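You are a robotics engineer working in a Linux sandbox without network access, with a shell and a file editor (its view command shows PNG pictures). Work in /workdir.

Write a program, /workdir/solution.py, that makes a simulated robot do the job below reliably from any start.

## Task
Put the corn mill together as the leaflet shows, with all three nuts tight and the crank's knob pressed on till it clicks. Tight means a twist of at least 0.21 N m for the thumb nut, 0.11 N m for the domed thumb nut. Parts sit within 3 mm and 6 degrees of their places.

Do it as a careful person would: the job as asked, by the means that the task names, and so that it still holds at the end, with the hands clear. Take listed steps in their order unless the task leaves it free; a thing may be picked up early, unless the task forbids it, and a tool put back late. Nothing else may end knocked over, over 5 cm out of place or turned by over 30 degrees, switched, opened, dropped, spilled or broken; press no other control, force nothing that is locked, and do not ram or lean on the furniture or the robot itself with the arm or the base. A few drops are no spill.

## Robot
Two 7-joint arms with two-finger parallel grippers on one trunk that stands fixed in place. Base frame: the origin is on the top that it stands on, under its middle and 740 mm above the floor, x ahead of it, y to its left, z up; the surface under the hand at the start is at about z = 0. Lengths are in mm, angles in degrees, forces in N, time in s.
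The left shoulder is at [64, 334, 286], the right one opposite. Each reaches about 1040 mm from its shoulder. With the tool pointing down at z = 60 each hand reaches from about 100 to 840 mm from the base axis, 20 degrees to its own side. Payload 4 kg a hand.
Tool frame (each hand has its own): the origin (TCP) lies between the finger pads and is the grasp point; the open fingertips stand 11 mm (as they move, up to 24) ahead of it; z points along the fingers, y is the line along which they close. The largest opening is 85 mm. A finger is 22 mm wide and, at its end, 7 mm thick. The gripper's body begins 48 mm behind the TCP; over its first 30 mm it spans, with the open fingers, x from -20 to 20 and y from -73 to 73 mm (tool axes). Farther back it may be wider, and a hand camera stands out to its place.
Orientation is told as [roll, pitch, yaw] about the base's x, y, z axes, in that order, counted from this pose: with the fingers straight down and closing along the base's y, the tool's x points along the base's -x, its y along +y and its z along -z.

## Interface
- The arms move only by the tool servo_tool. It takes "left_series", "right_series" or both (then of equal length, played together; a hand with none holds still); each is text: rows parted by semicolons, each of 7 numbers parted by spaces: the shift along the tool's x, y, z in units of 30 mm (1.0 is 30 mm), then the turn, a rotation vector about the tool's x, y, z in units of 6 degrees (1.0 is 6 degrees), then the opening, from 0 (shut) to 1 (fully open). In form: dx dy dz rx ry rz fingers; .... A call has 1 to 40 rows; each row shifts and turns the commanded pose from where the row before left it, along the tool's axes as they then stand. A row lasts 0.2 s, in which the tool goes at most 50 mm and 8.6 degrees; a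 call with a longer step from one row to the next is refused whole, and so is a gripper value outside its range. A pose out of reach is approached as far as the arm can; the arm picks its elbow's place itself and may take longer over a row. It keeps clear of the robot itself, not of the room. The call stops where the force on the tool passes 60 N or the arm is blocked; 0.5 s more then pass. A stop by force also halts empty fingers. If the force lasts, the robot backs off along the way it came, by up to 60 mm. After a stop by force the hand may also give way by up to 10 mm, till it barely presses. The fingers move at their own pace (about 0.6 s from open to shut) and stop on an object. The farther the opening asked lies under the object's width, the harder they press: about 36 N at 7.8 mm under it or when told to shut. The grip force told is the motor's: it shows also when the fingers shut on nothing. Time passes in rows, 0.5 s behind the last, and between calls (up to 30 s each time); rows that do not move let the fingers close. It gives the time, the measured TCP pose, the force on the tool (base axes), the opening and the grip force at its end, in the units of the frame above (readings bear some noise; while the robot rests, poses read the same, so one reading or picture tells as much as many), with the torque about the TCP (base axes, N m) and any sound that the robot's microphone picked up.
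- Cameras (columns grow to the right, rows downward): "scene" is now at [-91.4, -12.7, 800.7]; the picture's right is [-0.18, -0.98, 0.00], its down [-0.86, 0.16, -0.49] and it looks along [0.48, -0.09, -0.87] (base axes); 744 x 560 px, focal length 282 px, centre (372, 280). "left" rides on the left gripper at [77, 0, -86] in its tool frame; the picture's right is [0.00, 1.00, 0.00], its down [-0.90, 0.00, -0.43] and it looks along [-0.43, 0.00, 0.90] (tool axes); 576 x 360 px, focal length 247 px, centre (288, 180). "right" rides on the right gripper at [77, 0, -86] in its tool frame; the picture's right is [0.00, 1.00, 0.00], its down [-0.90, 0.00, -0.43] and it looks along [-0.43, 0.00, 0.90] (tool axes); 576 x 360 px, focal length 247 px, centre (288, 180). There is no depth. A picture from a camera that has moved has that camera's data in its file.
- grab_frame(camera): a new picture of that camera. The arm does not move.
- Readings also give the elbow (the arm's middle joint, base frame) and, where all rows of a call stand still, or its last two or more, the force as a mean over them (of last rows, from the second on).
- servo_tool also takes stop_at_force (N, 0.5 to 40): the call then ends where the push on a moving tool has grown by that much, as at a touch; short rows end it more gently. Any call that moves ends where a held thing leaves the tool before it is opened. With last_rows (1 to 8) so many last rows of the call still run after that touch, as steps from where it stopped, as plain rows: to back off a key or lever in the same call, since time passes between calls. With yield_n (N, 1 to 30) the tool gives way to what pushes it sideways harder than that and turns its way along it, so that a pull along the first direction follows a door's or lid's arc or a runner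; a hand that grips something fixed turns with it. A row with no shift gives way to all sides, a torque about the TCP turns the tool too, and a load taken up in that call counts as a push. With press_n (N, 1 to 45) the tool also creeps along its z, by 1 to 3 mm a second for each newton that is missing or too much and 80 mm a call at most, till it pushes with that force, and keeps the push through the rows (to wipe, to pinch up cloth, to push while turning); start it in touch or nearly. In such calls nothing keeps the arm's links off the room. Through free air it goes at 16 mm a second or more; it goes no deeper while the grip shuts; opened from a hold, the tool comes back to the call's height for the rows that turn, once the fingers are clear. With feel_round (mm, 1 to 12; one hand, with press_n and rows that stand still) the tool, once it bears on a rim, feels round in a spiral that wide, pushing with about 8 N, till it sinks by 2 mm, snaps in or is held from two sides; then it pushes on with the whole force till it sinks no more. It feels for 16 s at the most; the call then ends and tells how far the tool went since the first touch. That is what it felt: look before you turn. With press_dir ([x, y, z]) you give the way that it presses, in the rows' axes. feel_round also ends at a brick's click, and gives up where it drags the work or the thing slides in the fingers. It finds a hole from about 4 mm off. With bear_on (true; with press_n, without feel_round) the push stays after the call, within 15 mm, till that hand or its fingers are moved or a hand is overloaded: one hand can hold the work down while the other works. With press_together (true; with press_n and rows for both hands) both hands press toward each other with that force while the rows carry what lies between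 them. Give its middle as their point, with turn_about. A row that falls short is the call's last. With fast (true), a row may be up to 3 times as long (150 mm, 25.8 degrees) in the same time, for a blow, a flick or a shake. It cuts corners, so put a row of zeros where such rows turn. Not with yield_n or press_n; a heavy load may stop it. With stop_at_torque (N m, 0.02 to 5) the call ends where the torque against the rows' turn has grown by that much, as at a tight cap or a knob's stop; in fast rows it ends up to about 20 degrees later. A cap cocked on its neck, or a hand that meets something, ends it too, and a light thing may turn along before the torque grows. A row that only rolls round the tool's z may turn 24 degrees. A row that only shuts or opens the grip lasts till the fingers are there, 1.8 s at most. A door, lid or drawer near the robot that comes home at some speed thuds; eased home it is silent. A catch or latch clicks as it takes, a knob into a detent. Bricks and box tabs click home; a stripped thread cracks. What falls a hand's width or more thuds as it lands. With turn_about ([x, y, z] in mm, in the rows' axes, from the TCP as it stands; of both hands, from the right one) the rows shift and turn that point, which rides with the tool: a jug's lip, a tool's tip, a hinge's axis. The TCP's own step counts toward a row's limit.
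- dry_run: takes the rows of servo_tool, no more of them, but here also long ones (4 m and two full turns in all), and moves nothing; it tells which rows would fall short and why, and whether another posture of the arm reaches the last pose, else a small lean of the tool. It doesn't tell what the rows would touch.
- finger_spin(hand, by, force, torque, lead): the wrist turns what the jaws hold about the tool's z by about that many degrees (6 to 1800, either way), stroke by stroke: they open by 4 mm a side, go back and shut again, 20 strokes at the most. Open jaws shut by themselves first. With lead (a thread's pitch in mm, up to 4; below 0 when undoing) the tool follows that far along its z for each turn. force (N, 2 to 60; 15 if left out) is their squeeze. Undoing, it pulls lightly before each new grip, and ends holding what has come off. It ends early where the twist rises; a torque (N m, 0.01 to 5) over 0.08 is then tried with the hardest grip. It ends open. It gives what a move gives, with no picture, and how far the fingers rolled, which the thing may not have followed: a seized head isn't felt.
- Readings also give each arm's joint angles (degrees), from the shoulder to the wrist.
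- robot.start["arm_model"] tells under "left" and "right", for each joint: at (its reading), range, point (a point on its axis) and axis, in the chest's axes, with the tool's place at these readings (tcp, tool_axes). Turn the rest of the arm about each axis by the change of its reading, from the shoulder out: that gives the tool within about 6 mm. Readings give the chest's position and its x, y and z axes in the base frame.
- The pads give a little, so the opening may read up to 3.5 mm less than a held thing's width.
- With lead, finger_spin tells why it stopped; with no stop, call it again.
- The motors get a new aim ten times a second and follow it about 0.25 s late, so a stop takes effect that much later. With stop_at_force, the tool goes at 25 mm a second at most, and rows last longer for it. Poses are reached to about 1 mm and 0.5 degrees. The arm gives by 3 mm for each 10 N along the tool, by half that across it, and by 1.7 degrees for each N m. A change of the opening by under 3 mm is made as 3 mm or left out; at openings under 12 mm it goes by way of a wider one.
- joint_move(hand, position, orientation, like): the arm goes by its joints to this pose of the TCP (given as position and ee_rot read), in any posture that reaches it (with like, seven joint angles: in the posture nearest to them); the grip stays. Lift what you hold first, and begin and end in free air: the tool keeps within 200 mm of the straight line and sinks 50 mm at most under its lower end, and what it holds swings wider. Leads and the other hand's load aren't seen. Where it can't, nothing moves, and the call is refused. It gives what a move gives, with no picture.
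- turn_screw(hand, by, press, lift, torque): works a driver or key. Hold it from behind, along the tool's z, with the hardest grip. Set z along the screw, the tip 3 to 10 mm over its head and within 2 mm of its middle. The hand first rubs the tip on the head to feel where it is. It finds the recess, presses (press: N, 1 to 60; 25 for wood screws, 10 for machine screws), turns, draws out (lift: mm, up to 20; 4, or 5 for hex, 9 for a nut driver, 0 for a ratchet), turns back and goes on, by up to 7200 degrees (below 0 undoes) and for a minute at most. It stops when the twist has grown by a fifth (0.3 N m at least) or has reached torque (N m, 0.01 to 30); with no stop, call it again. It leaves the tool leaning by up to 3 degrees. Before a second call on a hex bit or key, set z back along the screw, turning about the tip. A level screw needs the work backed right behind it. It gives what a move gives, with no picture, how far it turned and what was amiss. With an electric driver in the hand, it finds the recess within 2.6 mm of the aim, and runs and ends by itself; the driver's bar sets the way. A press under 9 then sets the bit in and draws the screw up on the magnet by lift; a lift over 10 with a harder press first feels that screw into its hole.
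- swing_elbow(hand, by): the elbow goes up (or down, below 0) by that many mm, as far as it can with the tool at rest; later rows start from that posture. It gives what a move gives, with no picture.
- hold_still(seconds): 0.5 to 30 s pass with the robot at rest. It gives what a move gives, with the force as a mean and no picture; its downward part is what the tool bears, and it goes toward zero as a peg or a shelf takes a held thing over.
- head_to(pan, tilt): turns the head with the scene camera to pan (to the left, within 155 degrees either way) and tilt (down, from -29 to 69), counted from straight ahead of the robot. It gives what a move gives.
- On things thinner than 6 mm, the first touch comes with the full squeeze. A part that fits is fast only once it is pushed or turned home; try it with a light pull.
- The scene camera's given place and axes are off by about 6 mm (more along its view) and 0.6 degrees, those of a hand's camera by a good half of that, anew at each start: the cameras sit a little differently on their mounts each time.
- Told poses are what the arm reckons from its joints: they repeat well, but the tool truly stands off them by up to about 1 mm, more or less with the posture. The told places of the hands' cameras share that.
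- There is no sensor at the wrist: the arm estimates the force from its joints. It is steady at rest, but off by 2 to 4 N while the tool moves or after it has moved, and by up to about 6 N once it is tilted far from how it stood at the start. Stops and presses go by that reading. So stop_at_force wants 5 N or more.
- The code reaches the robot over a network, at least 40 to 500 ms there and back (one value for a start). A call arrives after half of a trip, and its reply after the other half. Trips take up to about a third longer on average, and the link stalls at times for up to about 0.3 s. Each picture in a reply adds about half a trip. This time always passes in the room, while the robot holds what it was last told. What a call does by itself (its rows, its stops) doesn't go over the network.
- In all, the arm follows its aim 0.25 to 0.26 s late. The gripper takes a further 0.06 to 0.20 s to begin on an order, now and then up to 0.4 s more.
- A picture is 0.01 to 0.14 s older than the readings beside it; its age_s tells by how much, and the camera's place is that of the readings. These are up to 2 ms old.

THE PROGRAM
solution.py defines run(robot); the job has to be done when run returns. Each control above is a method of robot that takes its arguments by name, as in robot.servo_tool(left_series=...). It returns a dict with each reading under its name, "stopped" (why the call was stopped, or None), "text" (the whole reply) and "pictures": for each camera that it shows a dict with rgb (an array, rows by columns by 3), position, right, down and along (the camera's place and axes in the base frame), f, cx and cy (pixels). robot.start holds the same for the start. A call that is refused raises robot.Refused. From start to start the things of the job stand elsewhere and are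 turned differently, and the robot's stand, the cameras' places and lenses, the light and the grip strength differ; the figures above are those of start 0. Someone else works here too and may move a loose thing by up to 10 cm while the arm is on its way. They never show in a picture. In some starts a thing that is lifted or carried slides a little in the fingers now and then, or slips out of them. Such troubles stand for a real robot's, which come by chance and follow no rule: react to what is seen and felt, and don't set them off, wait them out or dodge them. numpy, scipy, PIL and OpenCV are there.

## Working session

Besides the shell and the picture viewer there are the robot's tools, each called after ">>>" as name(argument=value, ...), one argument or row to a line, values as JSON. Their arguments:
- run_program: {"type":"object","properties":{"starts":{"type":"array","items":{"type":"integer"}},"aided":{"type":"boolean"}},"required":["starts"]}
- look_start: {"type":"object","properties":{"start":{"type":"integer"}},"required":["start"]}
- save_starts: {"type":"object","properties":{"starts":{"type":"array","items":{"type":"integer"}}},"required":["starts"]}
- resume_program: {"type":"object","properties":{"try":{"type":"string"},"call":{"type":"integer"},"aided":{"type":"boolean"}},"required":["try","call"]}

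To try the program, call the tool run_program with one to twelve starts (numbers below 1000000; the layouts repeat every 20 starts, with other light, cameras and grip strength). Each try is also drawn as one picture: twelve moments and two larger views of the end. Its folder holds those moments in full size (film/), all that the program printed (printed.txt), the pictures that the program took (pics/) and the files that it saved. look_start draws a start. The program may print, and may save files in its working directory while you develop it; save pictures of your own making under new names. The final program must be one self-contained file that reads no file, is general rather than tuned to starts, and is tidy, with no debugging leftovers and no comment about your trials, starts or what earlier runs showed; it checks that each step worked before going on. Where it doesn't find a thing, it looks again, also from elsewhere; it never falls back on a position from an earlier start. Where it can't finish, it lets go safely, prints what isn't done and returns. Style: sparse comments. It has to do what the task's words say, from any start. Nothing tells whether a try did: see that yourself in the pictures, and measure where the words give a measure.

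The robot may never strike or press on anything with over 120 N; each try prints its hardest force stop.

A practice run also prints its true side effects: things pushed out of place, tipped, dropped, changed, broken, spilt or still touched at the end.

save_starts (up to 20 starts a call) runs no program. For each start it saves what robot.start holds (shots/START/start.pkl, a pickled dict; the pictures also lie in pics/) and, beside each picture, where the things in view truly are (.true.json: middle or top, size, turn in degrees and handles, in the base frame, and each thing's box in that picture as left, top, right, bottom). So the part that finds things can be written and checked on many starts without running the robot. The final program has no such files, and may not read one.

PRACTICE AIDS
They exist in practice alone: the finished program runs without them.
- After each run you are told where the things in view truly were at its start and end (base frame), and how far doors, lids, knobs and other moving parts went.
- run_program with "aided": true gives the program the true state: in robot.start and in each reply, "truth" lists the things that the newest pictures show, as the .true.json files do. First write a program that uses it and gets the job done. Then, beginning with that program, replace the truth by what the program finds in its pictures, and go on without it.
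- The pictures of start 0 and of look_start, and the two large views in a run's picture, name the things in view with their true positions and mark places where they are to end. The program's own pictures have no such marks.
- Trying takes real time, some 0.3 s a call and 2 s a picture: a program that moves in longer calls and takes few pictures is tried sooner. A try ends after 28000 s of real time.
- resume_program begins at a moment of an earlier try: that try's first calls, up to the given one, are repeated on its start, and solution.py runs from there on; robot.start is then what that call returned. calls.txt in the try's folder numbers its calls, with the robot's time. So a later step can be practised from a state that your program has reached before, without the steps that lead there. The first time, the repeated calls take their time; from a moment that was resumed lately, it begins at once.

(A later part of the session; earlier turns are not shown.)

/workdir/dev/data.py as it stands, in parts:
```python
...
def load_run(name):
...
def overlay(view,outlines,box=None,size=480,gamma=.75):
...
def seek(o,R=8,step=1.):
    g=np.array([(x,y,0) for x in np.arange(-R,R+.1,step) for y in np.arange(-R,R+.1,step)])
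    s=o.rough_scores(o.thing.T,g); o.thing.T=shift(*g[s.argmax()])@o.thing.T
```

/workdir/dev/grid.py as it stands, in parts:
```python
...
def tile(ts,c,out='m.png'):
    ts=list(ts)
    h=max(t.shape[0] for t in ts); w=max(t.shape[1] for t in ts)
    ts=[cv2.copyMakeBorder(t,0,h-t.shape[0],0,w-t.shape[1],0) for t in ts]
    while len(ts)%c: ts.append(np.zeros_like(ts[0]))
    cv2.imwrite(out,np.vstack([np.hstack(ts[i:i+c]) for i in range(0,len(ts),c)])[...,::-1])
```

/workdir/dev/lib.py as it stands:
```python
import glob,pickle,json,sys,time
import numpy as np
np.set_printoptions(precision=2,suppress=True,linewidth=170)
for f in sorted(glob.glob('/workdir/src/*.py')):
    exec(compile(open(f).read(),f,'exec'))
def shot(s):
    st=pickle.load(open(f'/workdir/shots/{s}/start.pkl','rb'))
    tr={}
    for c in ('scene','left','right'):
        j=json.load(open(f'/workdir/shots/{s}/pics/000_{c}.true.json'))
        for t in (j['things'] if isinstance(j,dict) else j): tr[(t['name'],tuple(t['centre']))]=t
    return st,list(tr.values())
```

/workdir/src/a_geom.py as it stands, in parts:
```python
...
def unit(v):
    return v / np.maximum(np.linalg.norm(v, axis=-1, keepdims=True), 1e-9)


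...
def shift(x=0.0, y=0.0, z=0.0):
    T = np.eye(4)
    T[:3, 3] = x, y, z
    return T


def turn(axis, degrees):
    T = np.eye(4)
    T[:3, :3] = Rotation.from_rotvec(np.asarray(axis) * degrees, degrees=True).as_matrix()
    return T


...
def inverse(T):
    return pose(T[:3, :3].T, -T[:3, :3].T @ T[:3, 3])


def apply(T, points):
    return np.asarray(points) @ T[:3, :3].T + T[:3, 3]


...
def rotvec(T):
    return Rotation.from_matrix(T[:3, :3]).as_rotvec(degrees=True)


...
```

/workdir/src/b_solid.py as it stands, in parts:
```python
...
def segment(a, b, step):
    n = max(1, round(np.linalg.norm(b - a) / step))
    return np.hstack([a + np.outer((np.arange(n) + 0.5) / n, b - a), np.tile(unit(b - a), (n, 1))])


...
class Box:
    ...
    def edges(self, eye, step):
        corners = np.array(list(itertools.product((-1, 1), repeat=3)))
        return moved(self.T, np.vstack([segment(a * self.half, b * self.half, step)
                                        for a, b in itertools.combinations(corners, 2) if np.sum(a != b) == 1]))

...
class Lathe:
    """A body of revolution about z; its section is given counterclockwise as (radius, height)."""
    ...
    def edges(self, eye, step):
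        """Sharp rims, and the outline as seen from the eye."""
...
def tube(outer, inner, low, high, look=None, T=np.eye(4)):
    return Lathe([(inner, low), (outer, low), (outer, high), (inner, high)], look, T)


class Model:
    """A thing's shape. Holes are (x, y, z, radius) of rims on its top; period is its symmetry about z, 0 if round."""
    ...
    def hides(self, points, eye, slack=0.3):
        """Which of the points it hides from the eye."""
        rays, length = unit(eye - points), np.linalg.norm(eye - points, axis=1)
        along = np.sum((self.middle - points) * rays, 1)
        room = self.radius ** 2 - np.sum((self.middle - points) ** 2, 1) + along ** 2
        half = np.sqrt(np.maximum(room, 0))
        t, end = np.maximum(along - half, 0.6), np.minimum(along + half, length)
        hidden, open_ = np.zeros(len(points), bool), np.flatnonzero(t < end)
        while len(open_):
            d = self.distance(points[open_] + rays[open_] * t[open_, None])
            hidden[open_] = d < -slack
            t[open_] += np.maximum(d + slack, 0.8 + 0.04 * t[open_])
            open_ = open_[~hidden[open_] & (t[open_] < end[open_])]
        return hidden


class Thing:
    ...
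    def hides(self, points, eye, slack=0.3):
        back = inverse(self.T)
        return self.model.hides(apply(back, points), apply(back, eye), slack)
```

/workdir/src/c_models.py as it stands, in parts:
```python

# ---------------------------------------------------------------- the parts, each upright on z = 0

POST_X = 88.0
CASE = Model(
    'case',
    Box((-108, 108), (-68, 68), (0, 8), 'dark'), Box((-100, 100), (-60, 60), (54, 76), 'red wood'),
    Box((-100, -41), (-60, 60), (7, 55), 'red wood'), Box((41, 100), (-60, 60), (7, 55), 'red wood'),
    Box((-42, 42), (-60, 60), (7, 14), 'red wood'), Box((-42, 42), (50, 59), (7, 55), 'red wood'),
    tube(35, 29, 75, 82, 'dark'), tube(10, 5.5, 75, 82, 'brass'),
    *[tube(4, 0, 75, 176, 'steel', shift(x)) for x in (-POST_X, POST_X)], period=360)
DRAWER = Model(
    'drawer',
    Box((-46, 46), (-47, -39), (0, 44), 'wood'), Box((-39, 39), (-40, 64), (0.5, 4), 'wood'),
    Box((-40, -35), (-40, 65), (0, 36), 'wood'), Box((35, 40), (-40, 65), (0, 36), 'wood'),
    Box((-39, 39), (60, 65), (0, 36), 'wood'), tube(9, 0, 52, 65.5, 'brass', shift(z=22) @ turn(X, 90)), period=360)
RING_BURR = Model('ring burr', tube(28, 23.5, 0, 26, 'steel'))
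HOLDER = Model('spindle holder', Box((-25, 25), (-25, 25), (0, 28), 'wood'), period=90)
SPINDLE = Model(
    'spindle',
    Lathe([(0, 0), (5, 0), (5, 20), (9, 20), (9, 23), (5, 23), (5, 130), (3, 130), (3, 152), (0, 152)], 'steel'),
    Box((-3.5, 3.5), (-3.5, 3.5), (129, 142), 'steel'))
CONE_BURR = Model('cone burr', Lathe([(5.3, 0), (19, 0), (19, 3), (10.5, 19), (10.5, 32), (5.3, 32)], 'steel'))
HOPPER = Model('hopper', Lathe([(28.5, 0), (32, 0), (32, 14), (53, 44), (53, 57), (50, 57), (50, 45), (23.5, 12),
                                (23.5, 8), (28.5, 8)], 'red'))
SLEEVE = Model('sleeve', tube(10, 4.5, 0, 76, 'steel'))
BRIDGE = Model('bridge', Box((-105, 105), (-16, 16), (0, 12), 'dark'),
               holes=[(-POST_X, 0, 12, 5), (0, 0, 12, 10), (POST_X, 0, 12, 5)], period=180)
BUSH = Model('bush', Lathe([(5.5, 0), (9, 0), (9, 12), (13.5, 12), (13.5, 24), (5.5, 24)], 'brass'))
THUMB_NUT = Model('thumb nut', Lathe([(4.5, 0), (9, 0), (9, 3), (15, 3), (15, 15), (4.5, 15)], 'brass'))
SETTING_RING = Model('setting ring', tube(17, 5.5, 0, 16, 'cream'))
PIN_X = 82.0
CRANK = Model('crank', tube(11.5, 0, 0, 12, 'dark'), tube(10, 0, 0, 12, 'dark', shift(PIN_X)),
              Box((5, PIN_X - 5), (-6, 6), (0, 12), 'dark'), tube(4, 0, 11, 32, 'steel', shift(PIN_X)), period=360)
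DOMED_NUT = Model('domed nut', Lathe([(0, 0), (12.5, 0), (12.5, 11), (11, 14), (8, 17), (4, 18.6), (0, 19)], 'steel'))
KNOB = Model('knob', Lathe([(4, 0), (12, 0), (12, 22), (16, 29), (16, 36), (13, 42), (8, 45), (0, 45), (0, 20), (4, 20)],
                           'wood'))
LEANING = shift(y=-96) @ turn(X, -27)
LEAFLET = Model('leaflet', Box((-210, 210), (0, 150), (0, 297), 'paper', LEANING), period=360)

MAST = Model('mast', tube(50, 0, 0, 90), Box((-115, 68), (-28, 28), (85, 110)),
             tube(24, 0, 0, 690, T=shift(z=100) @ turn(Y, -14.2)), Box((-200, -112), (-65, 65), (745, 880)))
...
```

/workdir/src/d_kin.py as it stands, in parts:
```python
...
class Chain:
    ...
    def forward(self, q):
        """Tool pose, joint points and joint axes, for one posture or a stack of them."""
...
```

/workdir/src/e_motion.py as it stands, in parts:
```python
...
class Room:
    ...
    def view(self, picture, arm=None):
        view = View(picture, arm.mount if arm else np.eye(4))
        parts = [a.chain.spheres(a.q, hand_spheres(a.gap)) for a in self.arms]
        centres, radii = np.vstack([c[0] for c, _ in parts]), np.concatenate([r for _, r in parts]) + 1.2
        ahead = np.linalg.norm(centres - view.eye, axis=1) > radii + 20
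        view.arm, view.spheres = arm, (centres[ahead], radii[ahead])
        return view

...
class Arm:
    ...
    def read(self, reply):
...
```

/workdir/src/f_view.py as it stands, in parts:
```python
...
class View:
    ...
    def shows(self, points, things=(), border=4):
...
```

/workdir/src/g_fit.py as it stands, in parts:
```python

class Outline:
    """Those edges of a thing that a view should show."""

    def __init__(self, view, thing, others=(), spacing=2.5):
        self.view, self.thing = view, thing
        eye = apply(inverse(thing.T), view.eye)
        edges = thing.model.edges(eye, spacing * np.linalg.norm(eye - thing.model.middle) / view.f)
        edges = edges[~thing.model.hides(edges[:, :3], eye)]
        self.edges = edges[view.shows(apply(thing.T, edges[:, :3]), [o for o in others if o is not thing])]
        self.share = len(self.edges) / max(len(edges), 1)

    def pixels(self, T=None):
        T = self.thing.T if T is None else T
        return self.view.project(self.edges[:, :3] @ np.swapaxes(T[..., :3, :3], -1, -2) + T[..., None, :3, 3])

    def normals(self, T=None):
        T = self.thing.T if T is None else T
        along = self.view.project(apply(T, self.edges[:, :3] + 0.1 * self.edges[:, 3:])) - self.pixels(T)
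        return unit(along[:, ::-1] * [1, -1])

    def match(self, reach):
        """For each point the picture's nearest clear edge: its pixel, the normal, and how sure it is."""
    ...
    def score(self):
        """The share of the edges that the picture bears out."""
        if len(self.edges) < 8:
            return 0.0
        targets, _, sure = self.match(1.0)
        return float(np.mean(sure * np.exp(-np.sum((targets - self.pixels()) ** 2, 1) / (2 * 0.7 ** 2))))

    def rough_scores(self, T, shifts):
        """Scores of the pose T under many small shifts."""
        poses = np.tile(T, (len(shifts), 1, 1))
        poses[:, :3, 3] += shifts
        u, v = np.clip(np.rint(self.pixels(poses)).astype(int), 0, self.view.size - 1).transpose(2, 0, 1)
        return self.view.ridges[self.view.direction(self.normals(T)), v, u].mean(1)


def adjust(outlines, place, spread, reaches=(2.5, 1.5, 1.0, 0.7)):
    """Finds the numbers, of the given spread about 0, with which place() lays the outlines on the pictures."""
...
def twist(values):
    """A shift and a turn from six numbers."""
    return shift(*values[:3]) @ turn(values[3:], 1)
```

View /workdir/m.png

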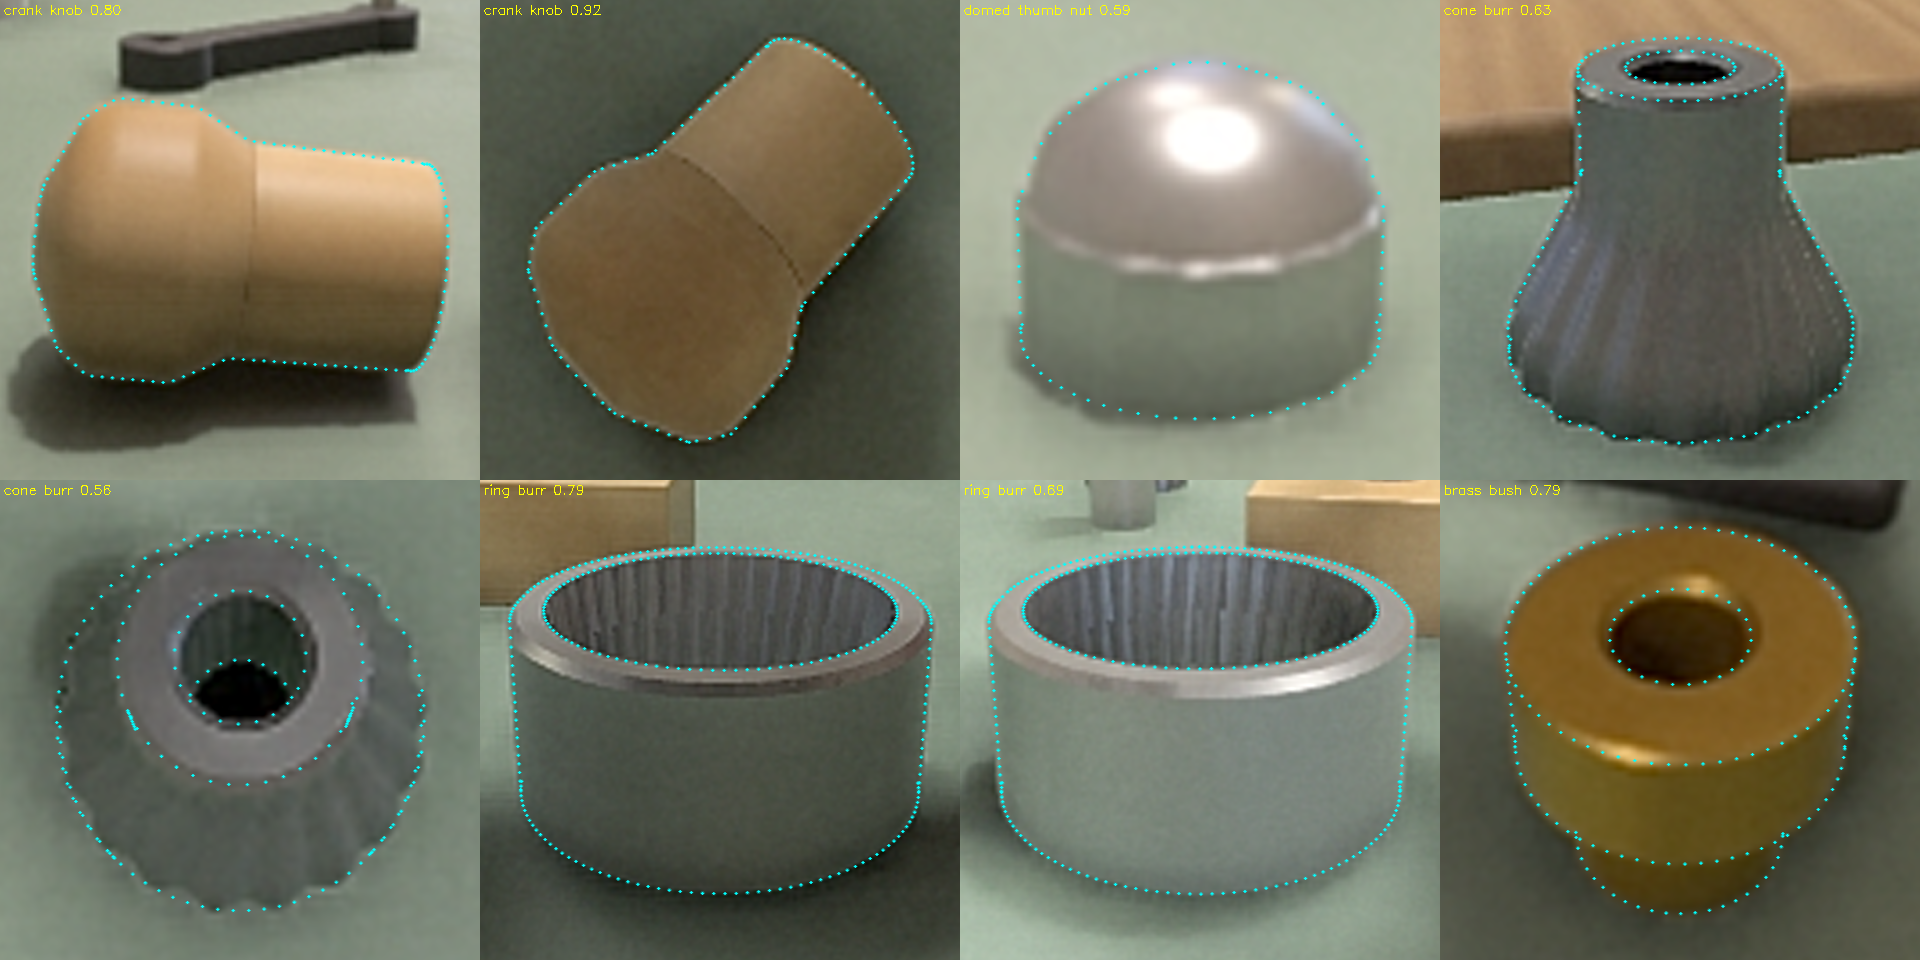

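```bash
cd /workdir && python3 - <<'E'
s=open('src/c_models.py').read()
b=s.index("LEANING =")
s='''

# ---------------------------------------------------------------- the parts, each upright on z = 0
# Rims are drawn at the middle of their bevels.

POST_X, PIN_X = 88.0, 80.0
CASE = Model(
    'case',
    Box((-107.6, 107.6), (-67.6, 67.6), (0.5, 6.5), 'dark'), Box((-101.8, 101.8), (-59.8, 59.8), (51.8, 73.6), 'red'),
    Box((-101.8, -41), (-59.8, 59.8), (6.5, 51.8), 'red'), Box((41, 101.8), (-59.8, 59.8), (6.5, 51.8), 'red'),
    Box((-41, 41), (-59.8, 59.8), (6.5, 10.8), 'red'), Box((-41, 41), (50, 59.8), (10.8, 51.8), 'red'),
    tube(34, 28.5, 73.6, 80.7, 'dark'), tube(10, 5.1, 73.6, 79.8, 'brass'),
    *[tube(3.9, 0, 73.6, 176, 'steel', shift(x)) for x in (-POST_X, POST_X)], period=360)
DRAWER = Model(
    'drawer',
    Box((-45.6, 45.6), (-46.3, -38.7), (0.5, 43.4), 'wood'), Box((-35.2, 35.2), (-38.7, 60.6), (0.2, 4.6), 'wood'),
    Box((-40, -35.2), (-38.7, 64), (0.2, 36.2), 'wood'), Box((35.2, 40), (-38.7, 64), (0.2, 36.2), 'wood'),
    Box((-35.2, 35.2), (60.6, 65.4), (0.2, 34.3), 'wood'),
    tube(8.7, 0, 53, 64.7, 'brass', shift(z=23.5) @ turn(X, 90)), period=360)
RING_BURR = Model('ring burr', Lathe([(23.3, 0.5), (27.7, 0.5), (27.7, 24.8), (26.8, 25.7), (23.3, 25.7)], 'steel'))
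HOLDER = Model('spindle holder', Box((-26.9, 26.9), (-26.9, 26.9), (0.3, 27.6), 'wood'), period=90)
SPINDLE = Model(
    'spindle', Lathe([(0, 0.3), (4.9, 0.3), (4.9, 20), (8.9, 20), (8.9, 22.7), (4.9, 22.7), (4.9, 129.8), (3.3, 129.8),
                      (3.3, 141), (2.7, 141), (2.7, 151.5), (0, 151.5)], 'steel'))
CONE_BURR = Model('cone burr', Lathe([(5.6, 0.5), (18.7, 0.5), (18.7, 3.3), (10.4, 20), (10.4, 31.8), (5.6, 31.8)], 'steel'))
HOPPER = Model('hopper', Lathe([(28.5, 0.5), (33, 0.5), (33, 10.8), (52.8, 39.6), (52.8, 55.8), (49.8, 55.8), (49.8, 42),
                                (24.4, 10.4), (24.4, 7), (28.5, 7)], 'red'))
SLEEVE = Model('sleeve', tube(9.9, 4.8, 0.5, 76, 'steel'))
BRIDGE = Model('bridge', Box((-104.7, 104.7), (-15.8, 15.8), (0.5, 11.6), 'dark'),
               holes=[(-POST_X, 0, 11.6, 5.2), (0, 0, 11.6, 10.1), (POST_X, 0, 11.6, 5.2)], period=180)
BUSH = Model('bush', Lathe([(5.4, 0.5), (8.9, 0.5), (8.9, 12.4), (13.4, 12.4), (13.4, 23.2), (5.4, 23.2)], 'brass'))
THUMB_NUT = Model('thumb nut', Lathe([(4.5, 0.5), (9.3, 0.5), (9.3, 3.5), (14.6, 3.5), (14.6, 14.3), (4.5, 14.3)], 'brass'))
SETTING_RING = Model('setting ring', tube(16.8, 5, 0.5, 15.2, 'cream'))
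CRANK = Model('crank', tube(11.9, 0, 0.5, 11.3, 'dark'), tube(10.9, 0, 0.5, 11.3, 'dark', shift(PIN_X)),
              Box((9.5, PIN_X - 8.3), (-6.7, 6.7), (0.5, 11), 'dark'), tube(3.9, 0, 11.3, 31.5, 'steel', shift(PIN_X)),
              period=360)
DOMED_NUT = Model('domed nut', Lathe([(0, 0.5), (12.4, 0.5), (12.4, 9.8), (11, 13.5), (8.2, 16.7), (4, 18.6), (0, 19)],
                                     'steel'))
KNOB = Model('knob', Lathe([(4.5, 0), (12.3, 0), (12.8, 21.6), (16.1, 28.2), (16.1, 37.4), (13.4, 41.1), (5.4, 44.8),
                            (0, 44.8), (0, 21), (4.5, 21)], 'wood'))
'''+s[b:]
open('src/c_models.py','w').write(s)
s=open('src/b_solid.py').read()
s=s.replace("t[open_] += np.maximum(d + slack, 0.8 + 0.04 * t[open_])","t[open_] += np.maximum(d + slack, 0.8 + 0.015 * t[open_])")
open('src/b_solid.py','w').write(s)
E
cat > dev/t_pads.py <<'E'
exec(open('dev/data.py').read())
B=pickle.load(open('dev/bundle.pkl','rb')); print(B['dz'])
ims=[]
for run in ['007_start6','007_start10']:
    room,views,things=load_run(run)
    for h in('left','right'):
        vs=[v for v in views if v.hand==h]
        for v in vs: v.T=v.told@twist(B[run,h][:6]); v.spheres=None
        def pads(s): return Model('p',Box((-11,11),(s*42.65,s*49),(-26.5,11)),period=360)
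        out=[]
        for s in(-1,1):
            ths=[Thing(pads(s),v.tool) for v in vs]
            os_=[Outline(v,t) for v,t in zip(vs,ths)]
            for o in os_: o.e0=o.edges.copy()
            def place(x):
                for o in os_:
                    e=o.e0.copy(); e[:,0]+=np.where(e[:,0]>0,x[0],x[1])*np.abs(e[:,0])/11; inner=np.abs(np.abs(e[:,1])-42.65)<.01
                    e[:,1]+=s*np.where(inner,x[2],x[3]); e[:,2]+=np.where(e[:,2]>10.99,x[4],0)+np.where(e[:,2]<-26.4,x[5],0); o.edges=e
            x=adjust(os_,place,[1,1,1,1,1,1],(4,3,2,1.5,1,1)); print(run,h,s,x,np.mean([o.score() for o in os_]).round(2))
            ims.append(overlay(vs[3],[os_[3]],gamma=.5))
tile(ims,4)
E
python3 dev/t_pads.py
```

```text
[-0.14]
007_start6 left -1 [ 0.45  0.43  0.8  -0.38  0.92  0.46] 0.45
007_start6 left 1 [ 0.78 -0.74  0.3  -0.68  1.84  0.37] 0.39
007_start6 right -1 [ 1.28 -0.75  0.68 -0.36  1.99  0.53] 0.44
007_start6 right 1 [ 1.44 -0.5   0.73 -0.19  1.7   1.1 ] 0.47
007_start10 left -1 [0.28 0.28 0.72 0.55 0.47 0.71] 0.47
007_start10 left 1 [ 0.52 -0.57  0.49 -0.29  2.15  0.4 ] 0.39
007_start10 right -1 [ 1.45 -0.5   0.46 -0.6   1.39  1.31] 0.57
007_start10 right 1 [0.1  0.16 0.23 0.41 0.85 1.  ] 0.59
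```

View /workdir/m.png

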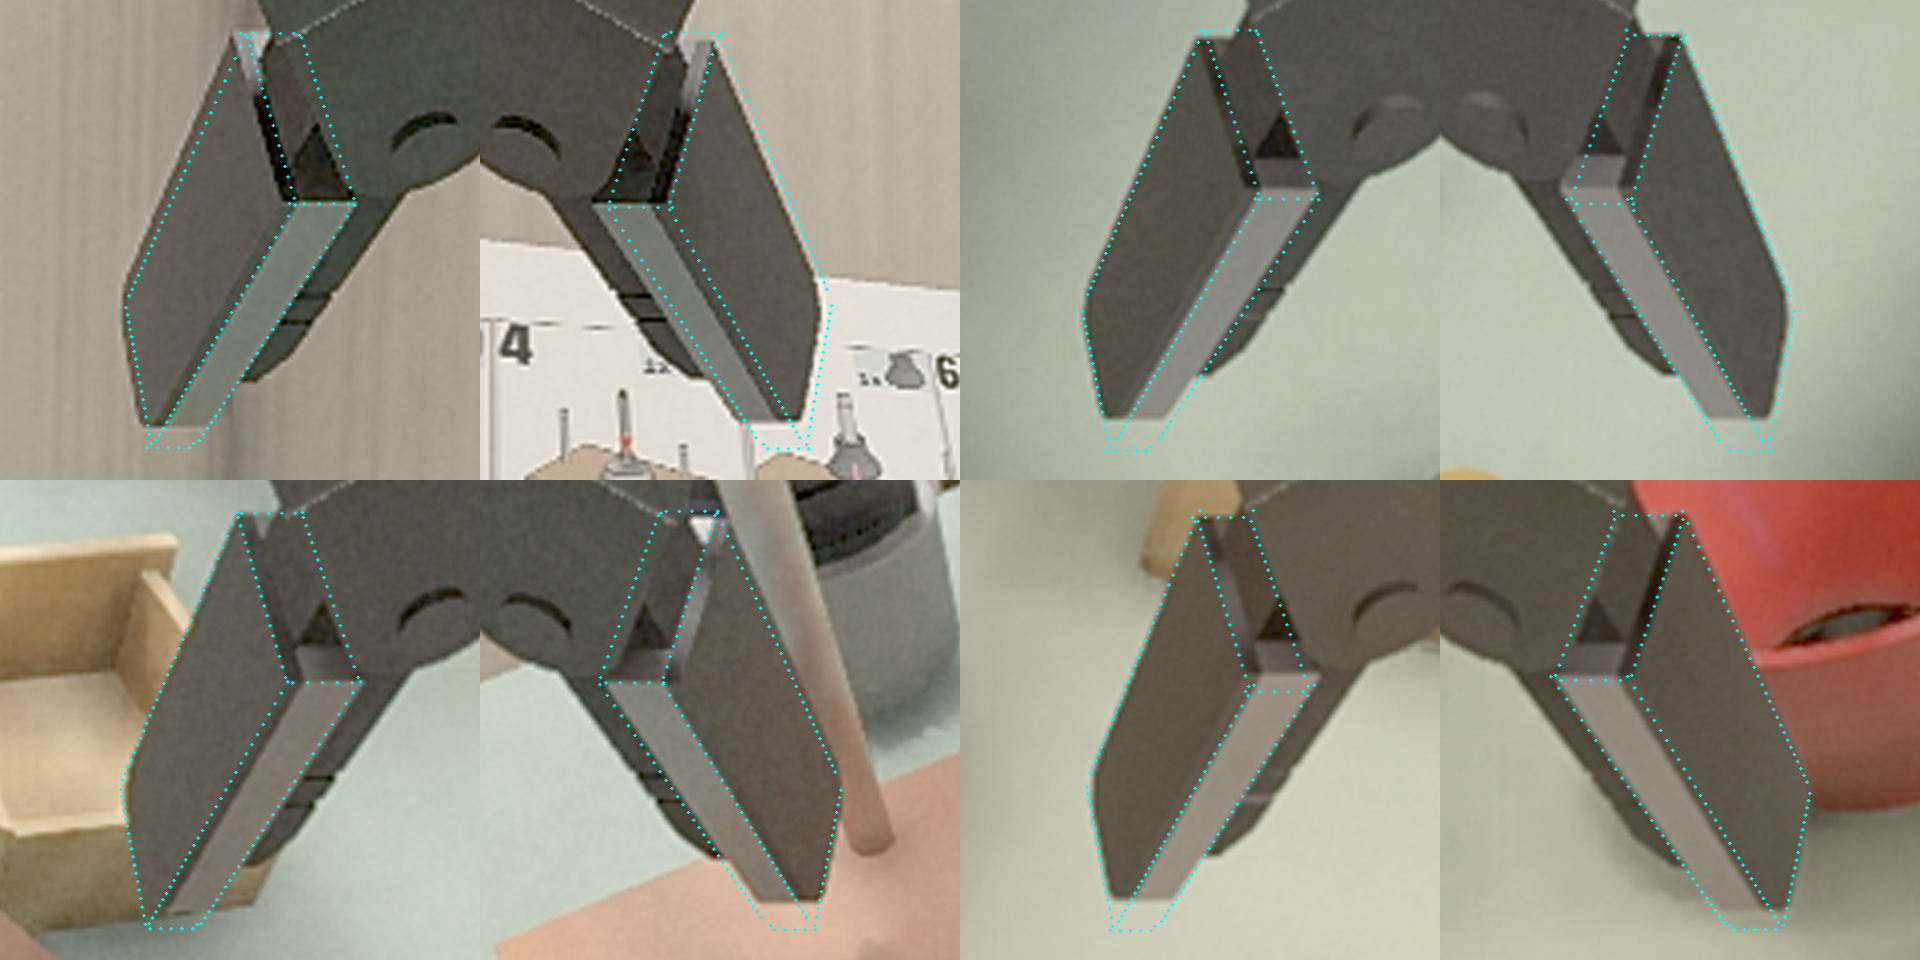

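```bash
cd /workdir && cat > dev/t_pads.py <<'E'
exec(open('dev/data.py').read())
B=pickle.load(open('dev/bundle.pkl','rb'))
ims=[]
yi,ys,yo,tip,root,hx=42.65,43.9,50.1,11,-26.5,11
def lines(s): return [np.array(l,float)*[1,s,1] for l in [[(-hx,yi,root),(-hx,yi,tip)],[(-hx,yi,tip),(hx,yi,tip)],[(hx,yi,tip),(hx,yo,tip)],[(hx,ys,root),(hx,ys,tip)],[(hx,yo,root),(hx,yo,tip)],[(hx,ys,root),(hx,yo,root)]]]
for run in ['007_start6','007_start10']:
    room,views,things=load_run(run)
    for h in('left','right'):
        vs=[v for v in views if v.hand==h]
        for v in vs: v.T=v.told@twist(B[run,h][:6]); v.spheres=None
        for s in(-1,1):
            res=[];sh=[]
            for l in lines(s):
                r=[];su=[]
                for v in vs:
                    o=Outline.__new__(Outline); o.view=v; o.thing=Thing(CASE,v.tool); o.edges=segment(*l,1.)[1:-1]
                    t,n,w=o.match(1.5); r+=list(((t-o.pixels())*n).sum(1)); su+=list(w)
                    if v is vs[3]: sh.append(o)
                r=np.array(r);su=np.array(su); res.append('%5.2f(%.2f)'%(np.median(r[su>.5]),su.mean()))
            print(run,h,s,*res); ims.append(overlay(vs[3],sh,gamma=.5))
tile(ims[:4],4)
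E
python3 dev/t_pads.py
```

```text
007_start6 left -1  0.23(0.99)  0.41(0.97)  2.41(0.65) -0.17(0.89) -0.14(0.92) -1.81(0.98)
007_start6 left 1  0.32(0.98)  0.71(0.98) -2.67(0.64)  0.51(0.93)  0.94(0.85)  1.32(0.99)
007_start6 right -1  0.61(0.98) -0.45(0.96)  2.56(0.72)  0.77(0.95) -1.04(0.96) -1.93(0.94)
007_start6 right 1 -0.83(0.96)  0.13(0.97) -2.34(0.69) -1.04(0.96)  0.82(0.95)  1.99(0.83)
007_start10 left -1  1.61(0.99)  0.85(0.95)  1.45(0.65) -0.60(0.90) -0.18(0.93) -1.78(0.98)
007_start10 left 1 -0.34(0.99)  0.46(0.98) -3.00(0.36)  0.53(0.91)  0.94(0.88)  1.67(0.98)
007_start10 right -1  0.43(0.99) -0.34(0.97)  2.73(0.58)  0.45(0.95) -1.59(0.97) -2.11(0.92)
007_start10 right 1 -0.69(0.99)  0.35(0.95) -2.79(0.55) -0.94(0.95)  1.15(0.97)  1.80(0.95)
```

View /workdir/m.png

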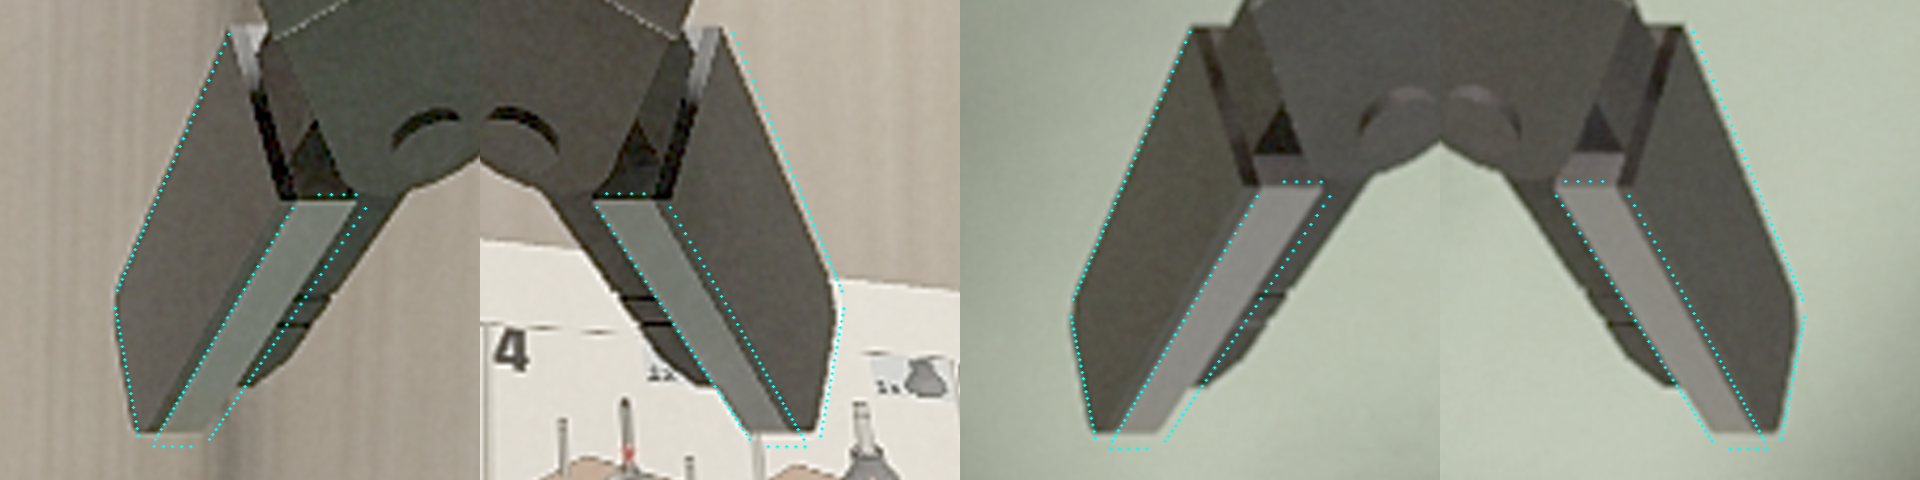

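```bash
cd /workdir && python3 - <<'E'
s=open('src/g_fit.py').read()
a=s.index("class Outline:"); b=s.index("    def pixels(")
s=s[:a]+'''class Outline:
    """Those edges of a thing that a view should show."""

    def __init__(self, view, thing, others=(), spacing=2.5, edges=None):
        self.view, self.thing, self.edges, self.share = view, thing, edges, 1.0
        if edges is None:
            eye = apply(inverse(thing.T), view.eye)
            edges = thing.model.edges(eye, spacing * np.linalg.norm(eye - thing.model.middle) / view.f)
            edges = edges[~thing.model.hides(edges[:, :3], eye)]
            self.edges = edges[view.shows(apply(thing.T, edges[:, :3]), [o for o in others if o is not thing])]
            self.share = len(self.edges) / max(len(edges), 1)

'''+s[b:]
open('src/g_fit.py','w').write(s)
E
cat > dev/t_pads.py <<'E'
exec(open('dev/data.py').read())
B=pickle.load(open('dev/bundle.pkl','rb'))
def pad_edges(far,near,yi,ys,yo,tip,root):
    L=[[(far,yi,-24),(far,yi,tip)],[(far,yi,tip),(near,yi,tip)],[(near,yi,tip),(near,yo,tip)],[(near,ys,root),(near,ys,tip)],[(near,yo,root),(near,yo,tip)],[(near,ys,root),(near,yo,root)]]
    out=[]
    for s in(-1,1):
        for l,n in zip(L,(20,10,8,20,20,8)):
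            a,b=np.array(l)*[1,s,1]; out.append(np.c_[a+np.outer(np.linspace(.15,.85,n),b-a),np.tile(unit(b-a),(n,1))])
    return np.vstack(out)
p0=np.array([-11,10.3,42.65,43.9,49.9,10,-25.])
cams=[]
for run in ['007_start6','007_start10']:
    room,views,things=load_run(run)
    for h in('left','right'):
        vs=[v for v in views if v.hand==h]
        cams.append((run,h,vs,[Outline(v,Thing(CASE,v.tool),edges=pad_edges(*p0)) for v in vs],B[run,h][:6]))
def place(x):
    e=pad_edges(*(p0+x[:7]))
    for k,(run,h,vs,os_,m) in enumerate(cams):
        M=twist(m)@shift(*x[7+3*k:10+3*k])
        for v,o in zip(vs,os_): v.T=v.told@M; o.edges=e
x=adjust(sum([c[3] for c in cams],[]),place,[1]*7+[.01]*12); print(p0+x[:7],x[7:],[np.mean([o.score() for o in c[3]]).round(2) for c in cams])
E=pad_edges(*(p0+x[:7]))
for run in ['007_start6','007_start10','008_start9','008_start15','008_start7','008_start2']:
    room,views,things=load_run(run)
    for h in('left','right'):
        vs=[v for v in views if v.hand==h]
        if not vs: continue
        os_=[Outline(v,Thing(CASE,v.tool),edges=E) for v in vs[:4]]
        def place(x):
            for v in vs: v.T=v.told@twist(x)
        g=np.array(list(itertools.product(np.arange(-9,9.1,.5),np.arange(-9,9.1,.5),range(-12,13,2))))
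        sc=sum(o.rough_scores(o.thing.T,-g@o.view.T[:3,:3].T) for o in os_); m0=np.r_[g[sc.argmax()],0,0,0]
        def place(x):
            for v in vs: v.T=v.told@twist(x+m0)
        x=adjust(os_,place,[3,3,5,.2,.2,.3],(1.5,1,1,.7))+m0
        errs=[]
        for v in vs:
            for t in things:
                if t.model in(LEAFLET,KNOB,CRANK,DRAWER) or np.linalg.norm(t.centre-v.eye)>400: continue
                o=Outline(v,t,things)
                if o.share<.8: continue
                T0=t.T; seek(o,4); T1=t.T
                def pl(y): t.T=shift(y[0],y[1])@T1@turn(Z,y[2])
                adjust([o],pl,[3,3,2 if t.model.period else 1e-3]); errs.append((t.T[:2,3]-T0[:2,3])); t.T=T0
        print(run,h,x,'bundle',B[run,h][:6],'sc %.2f'%np.mean([o.score() for o in os_]),'err',np.mean(errs,0),np.std(errs,0))
E
python3 dev/t_pads.py
```

```text
[-10.79   8.58  42.83  45.53  51.37  11.78 -23.5 ] [-0.   -0.   -0.   -0.01  0.    0.    0.01 -0.   -0.   -0.01  0.01  0.  ] [np.float64(0.42), np.float64(0.59), np.float64(0.45), np.float64(0.72)]
007_start6 left [-1.06  0.78 -4.43  0.09 -0.12 -0.1 ] bundle [-0.13  0.85 -4.66  0.15 -0.26 -0.09] sc 0.65 err [0.16 0.75] [0.96 0.73]
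007_start6 right [ 0.4  -3.86  0.59 -0.01 -0.01 -0.13] bundle [ 0.91 -4.    0.5  -0.   -0.14 -0.11] sc 0.67 err [ 0.81 -0.74] [1.02 0.82]
007_start10 left [-0.    1.04 -0.69  0.12 -0.01  0.11] bundle [-0.62  0.43 -1.25 -0.15  0.05  0.1 ] sc 0.61 err [0.86 0.01] [1.18 1.22]
007_start10 right [-1.97 -0.97  1.31 -0.15 -0.03  0.17] bundle [-1.67 -1.15  1.32 -0.33 -0.15  0.24] sc 0.79 err [ 0.9 -0.2] [1.51 1.39]
008_start9 left [-3.44 -0.24  0.15 -0.03  0.05  0.26] bundle [-2.26 -0.13  0.45 -0.07  0.    0.32] sc 0.56 err [1.07 0.34] [0.51 0.41]
008_start9 right [ 3.03 -1.45  4.32 -0.03  0.07 -0.  ] bundle [ 2.34 -1.33  3.93 -0.14  0.24  0.1 ] sc 0.67 err [ 0.5  -0.61] [0.42 0.14]
008_start15 left [ 4.53  1.08 -0.24 -0.03  0.01 -0.33] bundle [ 2.24  1.01 -1.05 -0.3   0.6  -0.57] sc 0.40 err [0.04 0.16] [1.27 1.46]
008_start15 right [-5.29 -0.54 -2.6   0.06  0.08  0.12] bundle [-4.58 -0.02 -2.16  0.26 -0.33  0.1 ] sc 0.69 err [1.34 0.49] [1.33 1.15]
008_start7 right [-0.03  0.02  5.71 -0.04  0.14  0.4 ] bundle [-0.48  0.83  5.09  0.01  0.32  0.17] sc 0.57 err [0.38 0.53] [0.67 0.78]
008_start2 left [-2.    0.1   9.66 -0.01 -0.07 -0.17] bundle [-0.67  1.32  9.98  0.23 -0.44 -0.08] sc 0.43 err [-0.63  0.11] [0.39 0.88]
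008_start2 right [-3.12 -1.26  3.84 -0.02  0.09  0.16] bundle [-3.71 -1.44  3.9  -0.11  0.12  0.23] sc 0.77 err [0.26 0.26] [0.7  0.35]
```

```bash
cd /workdir && cat >> dev/t_pads.py <<'E'
        if run[:3]=='008': globals().setdefault('ims',[]).extend([overlay(vs[1],[Outline(vs[1],Thing(CASE,vs[1].tool),edges=E[:len(E)//2])],gamma=.5)])
tile(ims,4)
E
python3 dev/t_pads.py >/dev/null
```

```text
(no output)
```

View /workdir/m.png

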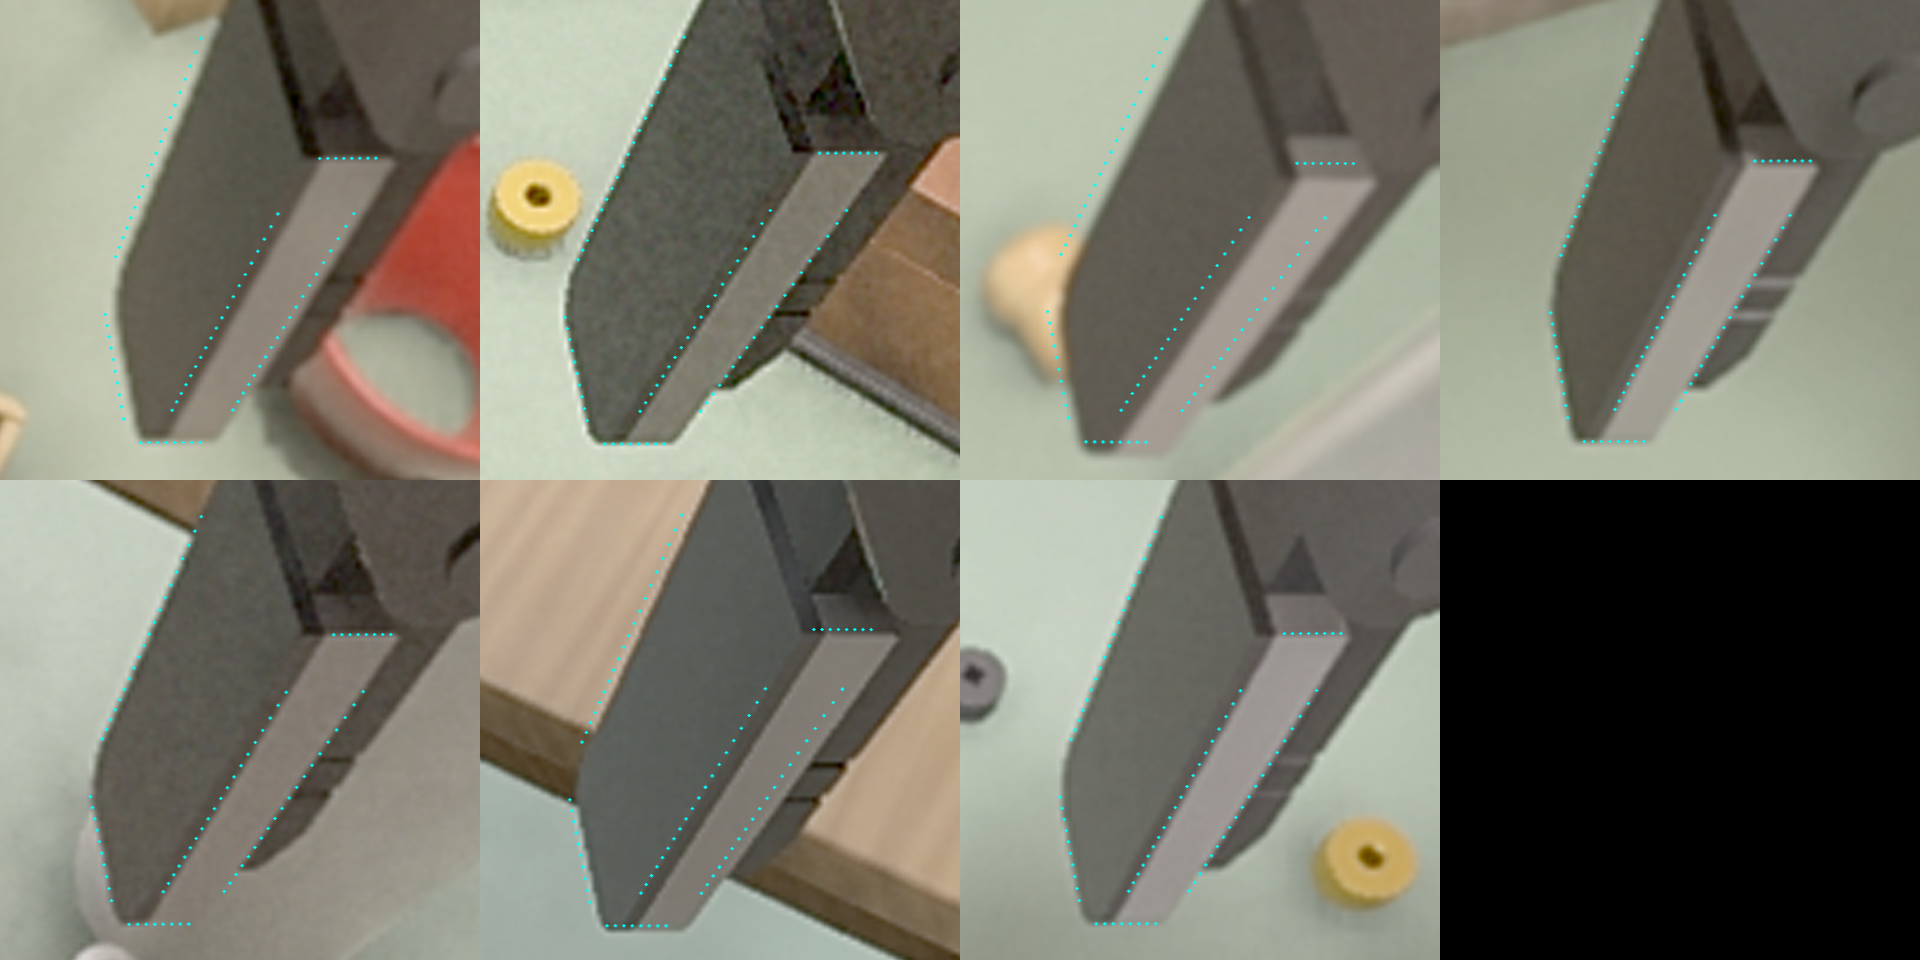

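```bash
cd /workdir && python3 - <<'E'
exec(open('dev/data.py').read())
for run in ['007_start6','007_start10','008_start15']:
    room,views,things=load_run(run)
    for a in room.arms:
        C=[inverse(v.tool)@v.told for v in views if v.hand==a.name]
        print(run,a.name,'start',a.camera[:3,3],'mean',np.mean([c[:3,3] for c in C],0),'sd',np.std([c[:3,3] for c in C],0),'rot',np.mean([rotvec(inverse(C[0])@c) for c in C],0),np.std([rotvec(inverse(C[0])@c) for c in C],0),rotvec(inverse(C[0])@a.camera),rotvec(C[0]),views[1].f)
d=pickle.load(open('runs/008_start15/log.pkl','rb')); print({k:v for k,v in d['log'][1]['pic'].items() if k!='rgb'})
print(d['start']['text'][:600])
E
```

```text
007_start6 left start [ 77.05   0.55 -85.34] mean [ 77.16  -0.08 -85.69] sd [0.54 0.64 0.36] rot [-0.04  0.   -0.08] [0.08 0.06 0.07] [-0.06 -0.03 -0.15] [-19.98 -19.94  88.48] 246.6
007_start6 right start [ 76.6  -0.1 -86. ] mean [ 77.01   0.1  -86.09] sd [0.19 0.35 0.2 ] rot [-0.03 -0.04 -0.05] [0.07 0.05 0.07] [-0.15 -0.15 -0.08] [-20.   -19.9   88.42] 246.6
007_start10 left start [ 76.4   0.7 -85.4] mean [ 77.31  -0.26 -85.81] sd [0.46 0.62 0.38] rot [ 0.   -0.07 -0.06] [0.04 0.04 0.04] [ 0.   -0.16 -0.12] [-20.12 -19.87  88.36] 246.6
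007_start10 right start [ 76.9   -0.27 -85.9 ] mean [ 76.85   0.06 -85.88] sd [0.21 0.25 0.18] rot [ 0.02  0.04 -0.02] [0.03 0.03 0.05] [ 0.02 -0.06 -0.03] [-20.03 -19.98  88.33] 246.6
008_start15 left start [ 77.5   -0.45 -85.4 ] mean [ 76.75  -0.   -85.62] sd [0.48 0.72 0.24] rot [ 0.09 -0.04 -0.08] [0.08 0.07 0.05] [ 0.1   0.03 -0.06] [-20.11 -20.05  88.4 ] 246.6
008_start15 right start [ 76.95   0.55 -86.23] mean [ 76.94  -0.18 -85.77] sd [0.29 0.15 0.12] rot [-0.09 -0.09 -0.03] [0.08 0.07 0.03] [-0.08 -0.1   0.03] [-19.99 -19.84  88.36] 246.6
{'position': array([278.1, 109.9, 347.6]), 'right': array([ 0.55,  0.83, -0.  ]), 'down': array([ 0.8 , -0.53,  0.27]), 'along': array([ 0.22, -0.15, -0.96]), 'f': 246.6, 'cx': 288.0, 'cy': 180.0, 'age_s': 0.131}
time: 0.0
left_position: [459.2, -24.2, 376.8]
left_ee_rot: [-0.1, 0.0, 0.0]
left_contact_force: [0.0, 0.0, 0.0]
left_wrist_torque: [0.0, 0.0, 0.0]
left_finger_gap: 85.2
left_finger_force: 0.0
left_joint angles: [38.1, 32.1, -7.3, 50.1, 3.9, 97.8, 136.2]
left_elbow: [239.0, 196.0, 643.0]
right_position: [414.1, -352.4, 301.9]
right_ee_rot: [0.1, -0.1, 0.0]
right_contact_force: [0.0, 0.0, 0.0]
right_wrist_torque: [0.0, 0.0, 0.0]
right_finger_gap: 85.2
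right_finger_force: 0.0
right_joint angles: [115.5, -40.8, 77.0, 101.2, 39.6, 89.8, 137.3]
right_elbow: [186.0, -570.0, 608.0]
chest position: [0
```

```bash
cd /workdir && python3 - <<'E'
exec(open('dev/data.py').read())
for run in ['007_start6','007_start10']:
    room,views,things=load_run(run); d=pickle.load(open(f'runs/{run}/log.pkl','rb'))
    for i,a in enumerate(room.arms):
        A=[];b=[];rows=[]
        for v,e in zip(views,d['log']):
            if v.hand!=a.name: continue
            w=v.told[:3,3]-apply(v.tool,[77,0,-86]); F=a.chain.forward(e['q'][i])[0]
            rows.append(np.r_[v.tool[:3,3],w,F[:3,3]-v.tool[:3,3]])
        rows=np.array(rows); print(run,a.name,rows[:,3:].mean(0),rows[:,3:].std(0))
        if run=='007_start6' and i==0: print(rows[:12])
E
```

```text
007_start6 left [-0.08  0.76 -0.52  0.08  0.2   0.09] [0.2  0.19 0.17 0.26 0.31 0.33]
[[ 122.    152.    229.9     0.15    0.98   -0.3     0.15    0.33    0.16]
 [ 329.1    73.    115.5    -0.11    0.69   -0.47    0.1     0.59   -0.07]
 [ 361.8    73.    199.2     0.02    0.81   -0.78    0.15    0.08    0.31]
 [ 414.6   -16.6   206.6     0.21    0.64   -0.61    0.21    0.19   -0.04]
 [ 187.1    37.5    93.4     0.06    0.98   -0.49    0.35    0.53   -0.04]
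 [ 296.8   285.8    62.9    -0.21    0.57   -0.42   -0.09   -0.37   -0.21]
 [ 313.8   383.2   194.7    -0.16    0.4    -0.49   -0.29    0.68    0.08]
 [ 335.4   389.2   115.1     0.15    0.4    -0.39   -0.08    0.02    0.07]
 [ 412.5   276.8    91.1    -0.4     0.77   -0.62    0.03    0.26   -0.39]
 [ 360.4   269.8    99.8    -0.27    1.01   -0.33    0.31   -0.23    0.58]
 [ 219.   -180.7    78.5     0.14    1.02   -0.86    0.28   -0.45    0.42]
 [ 508.2   397.8    87.5     0.17    0.72   -0.22   -0.43    0.41   -0.19]]
007_start6 right [ 0.28 -0.24  0.03  0.05 -0.05  0.11] [0.16 0.13 0.18 0.28 0.22 0.13]
007_start10 left [ 0.45  0.65 -0.49 -0.04 -0.25  0.03] [0.17 0.17 0.1  0.23 0.25 0.22]
007_start10 right [-0.07 -0.29 -0.09 -0.15 -0.12 -0.08] [0.16 0.17 0.16 0.33 0.28 0.24]
```

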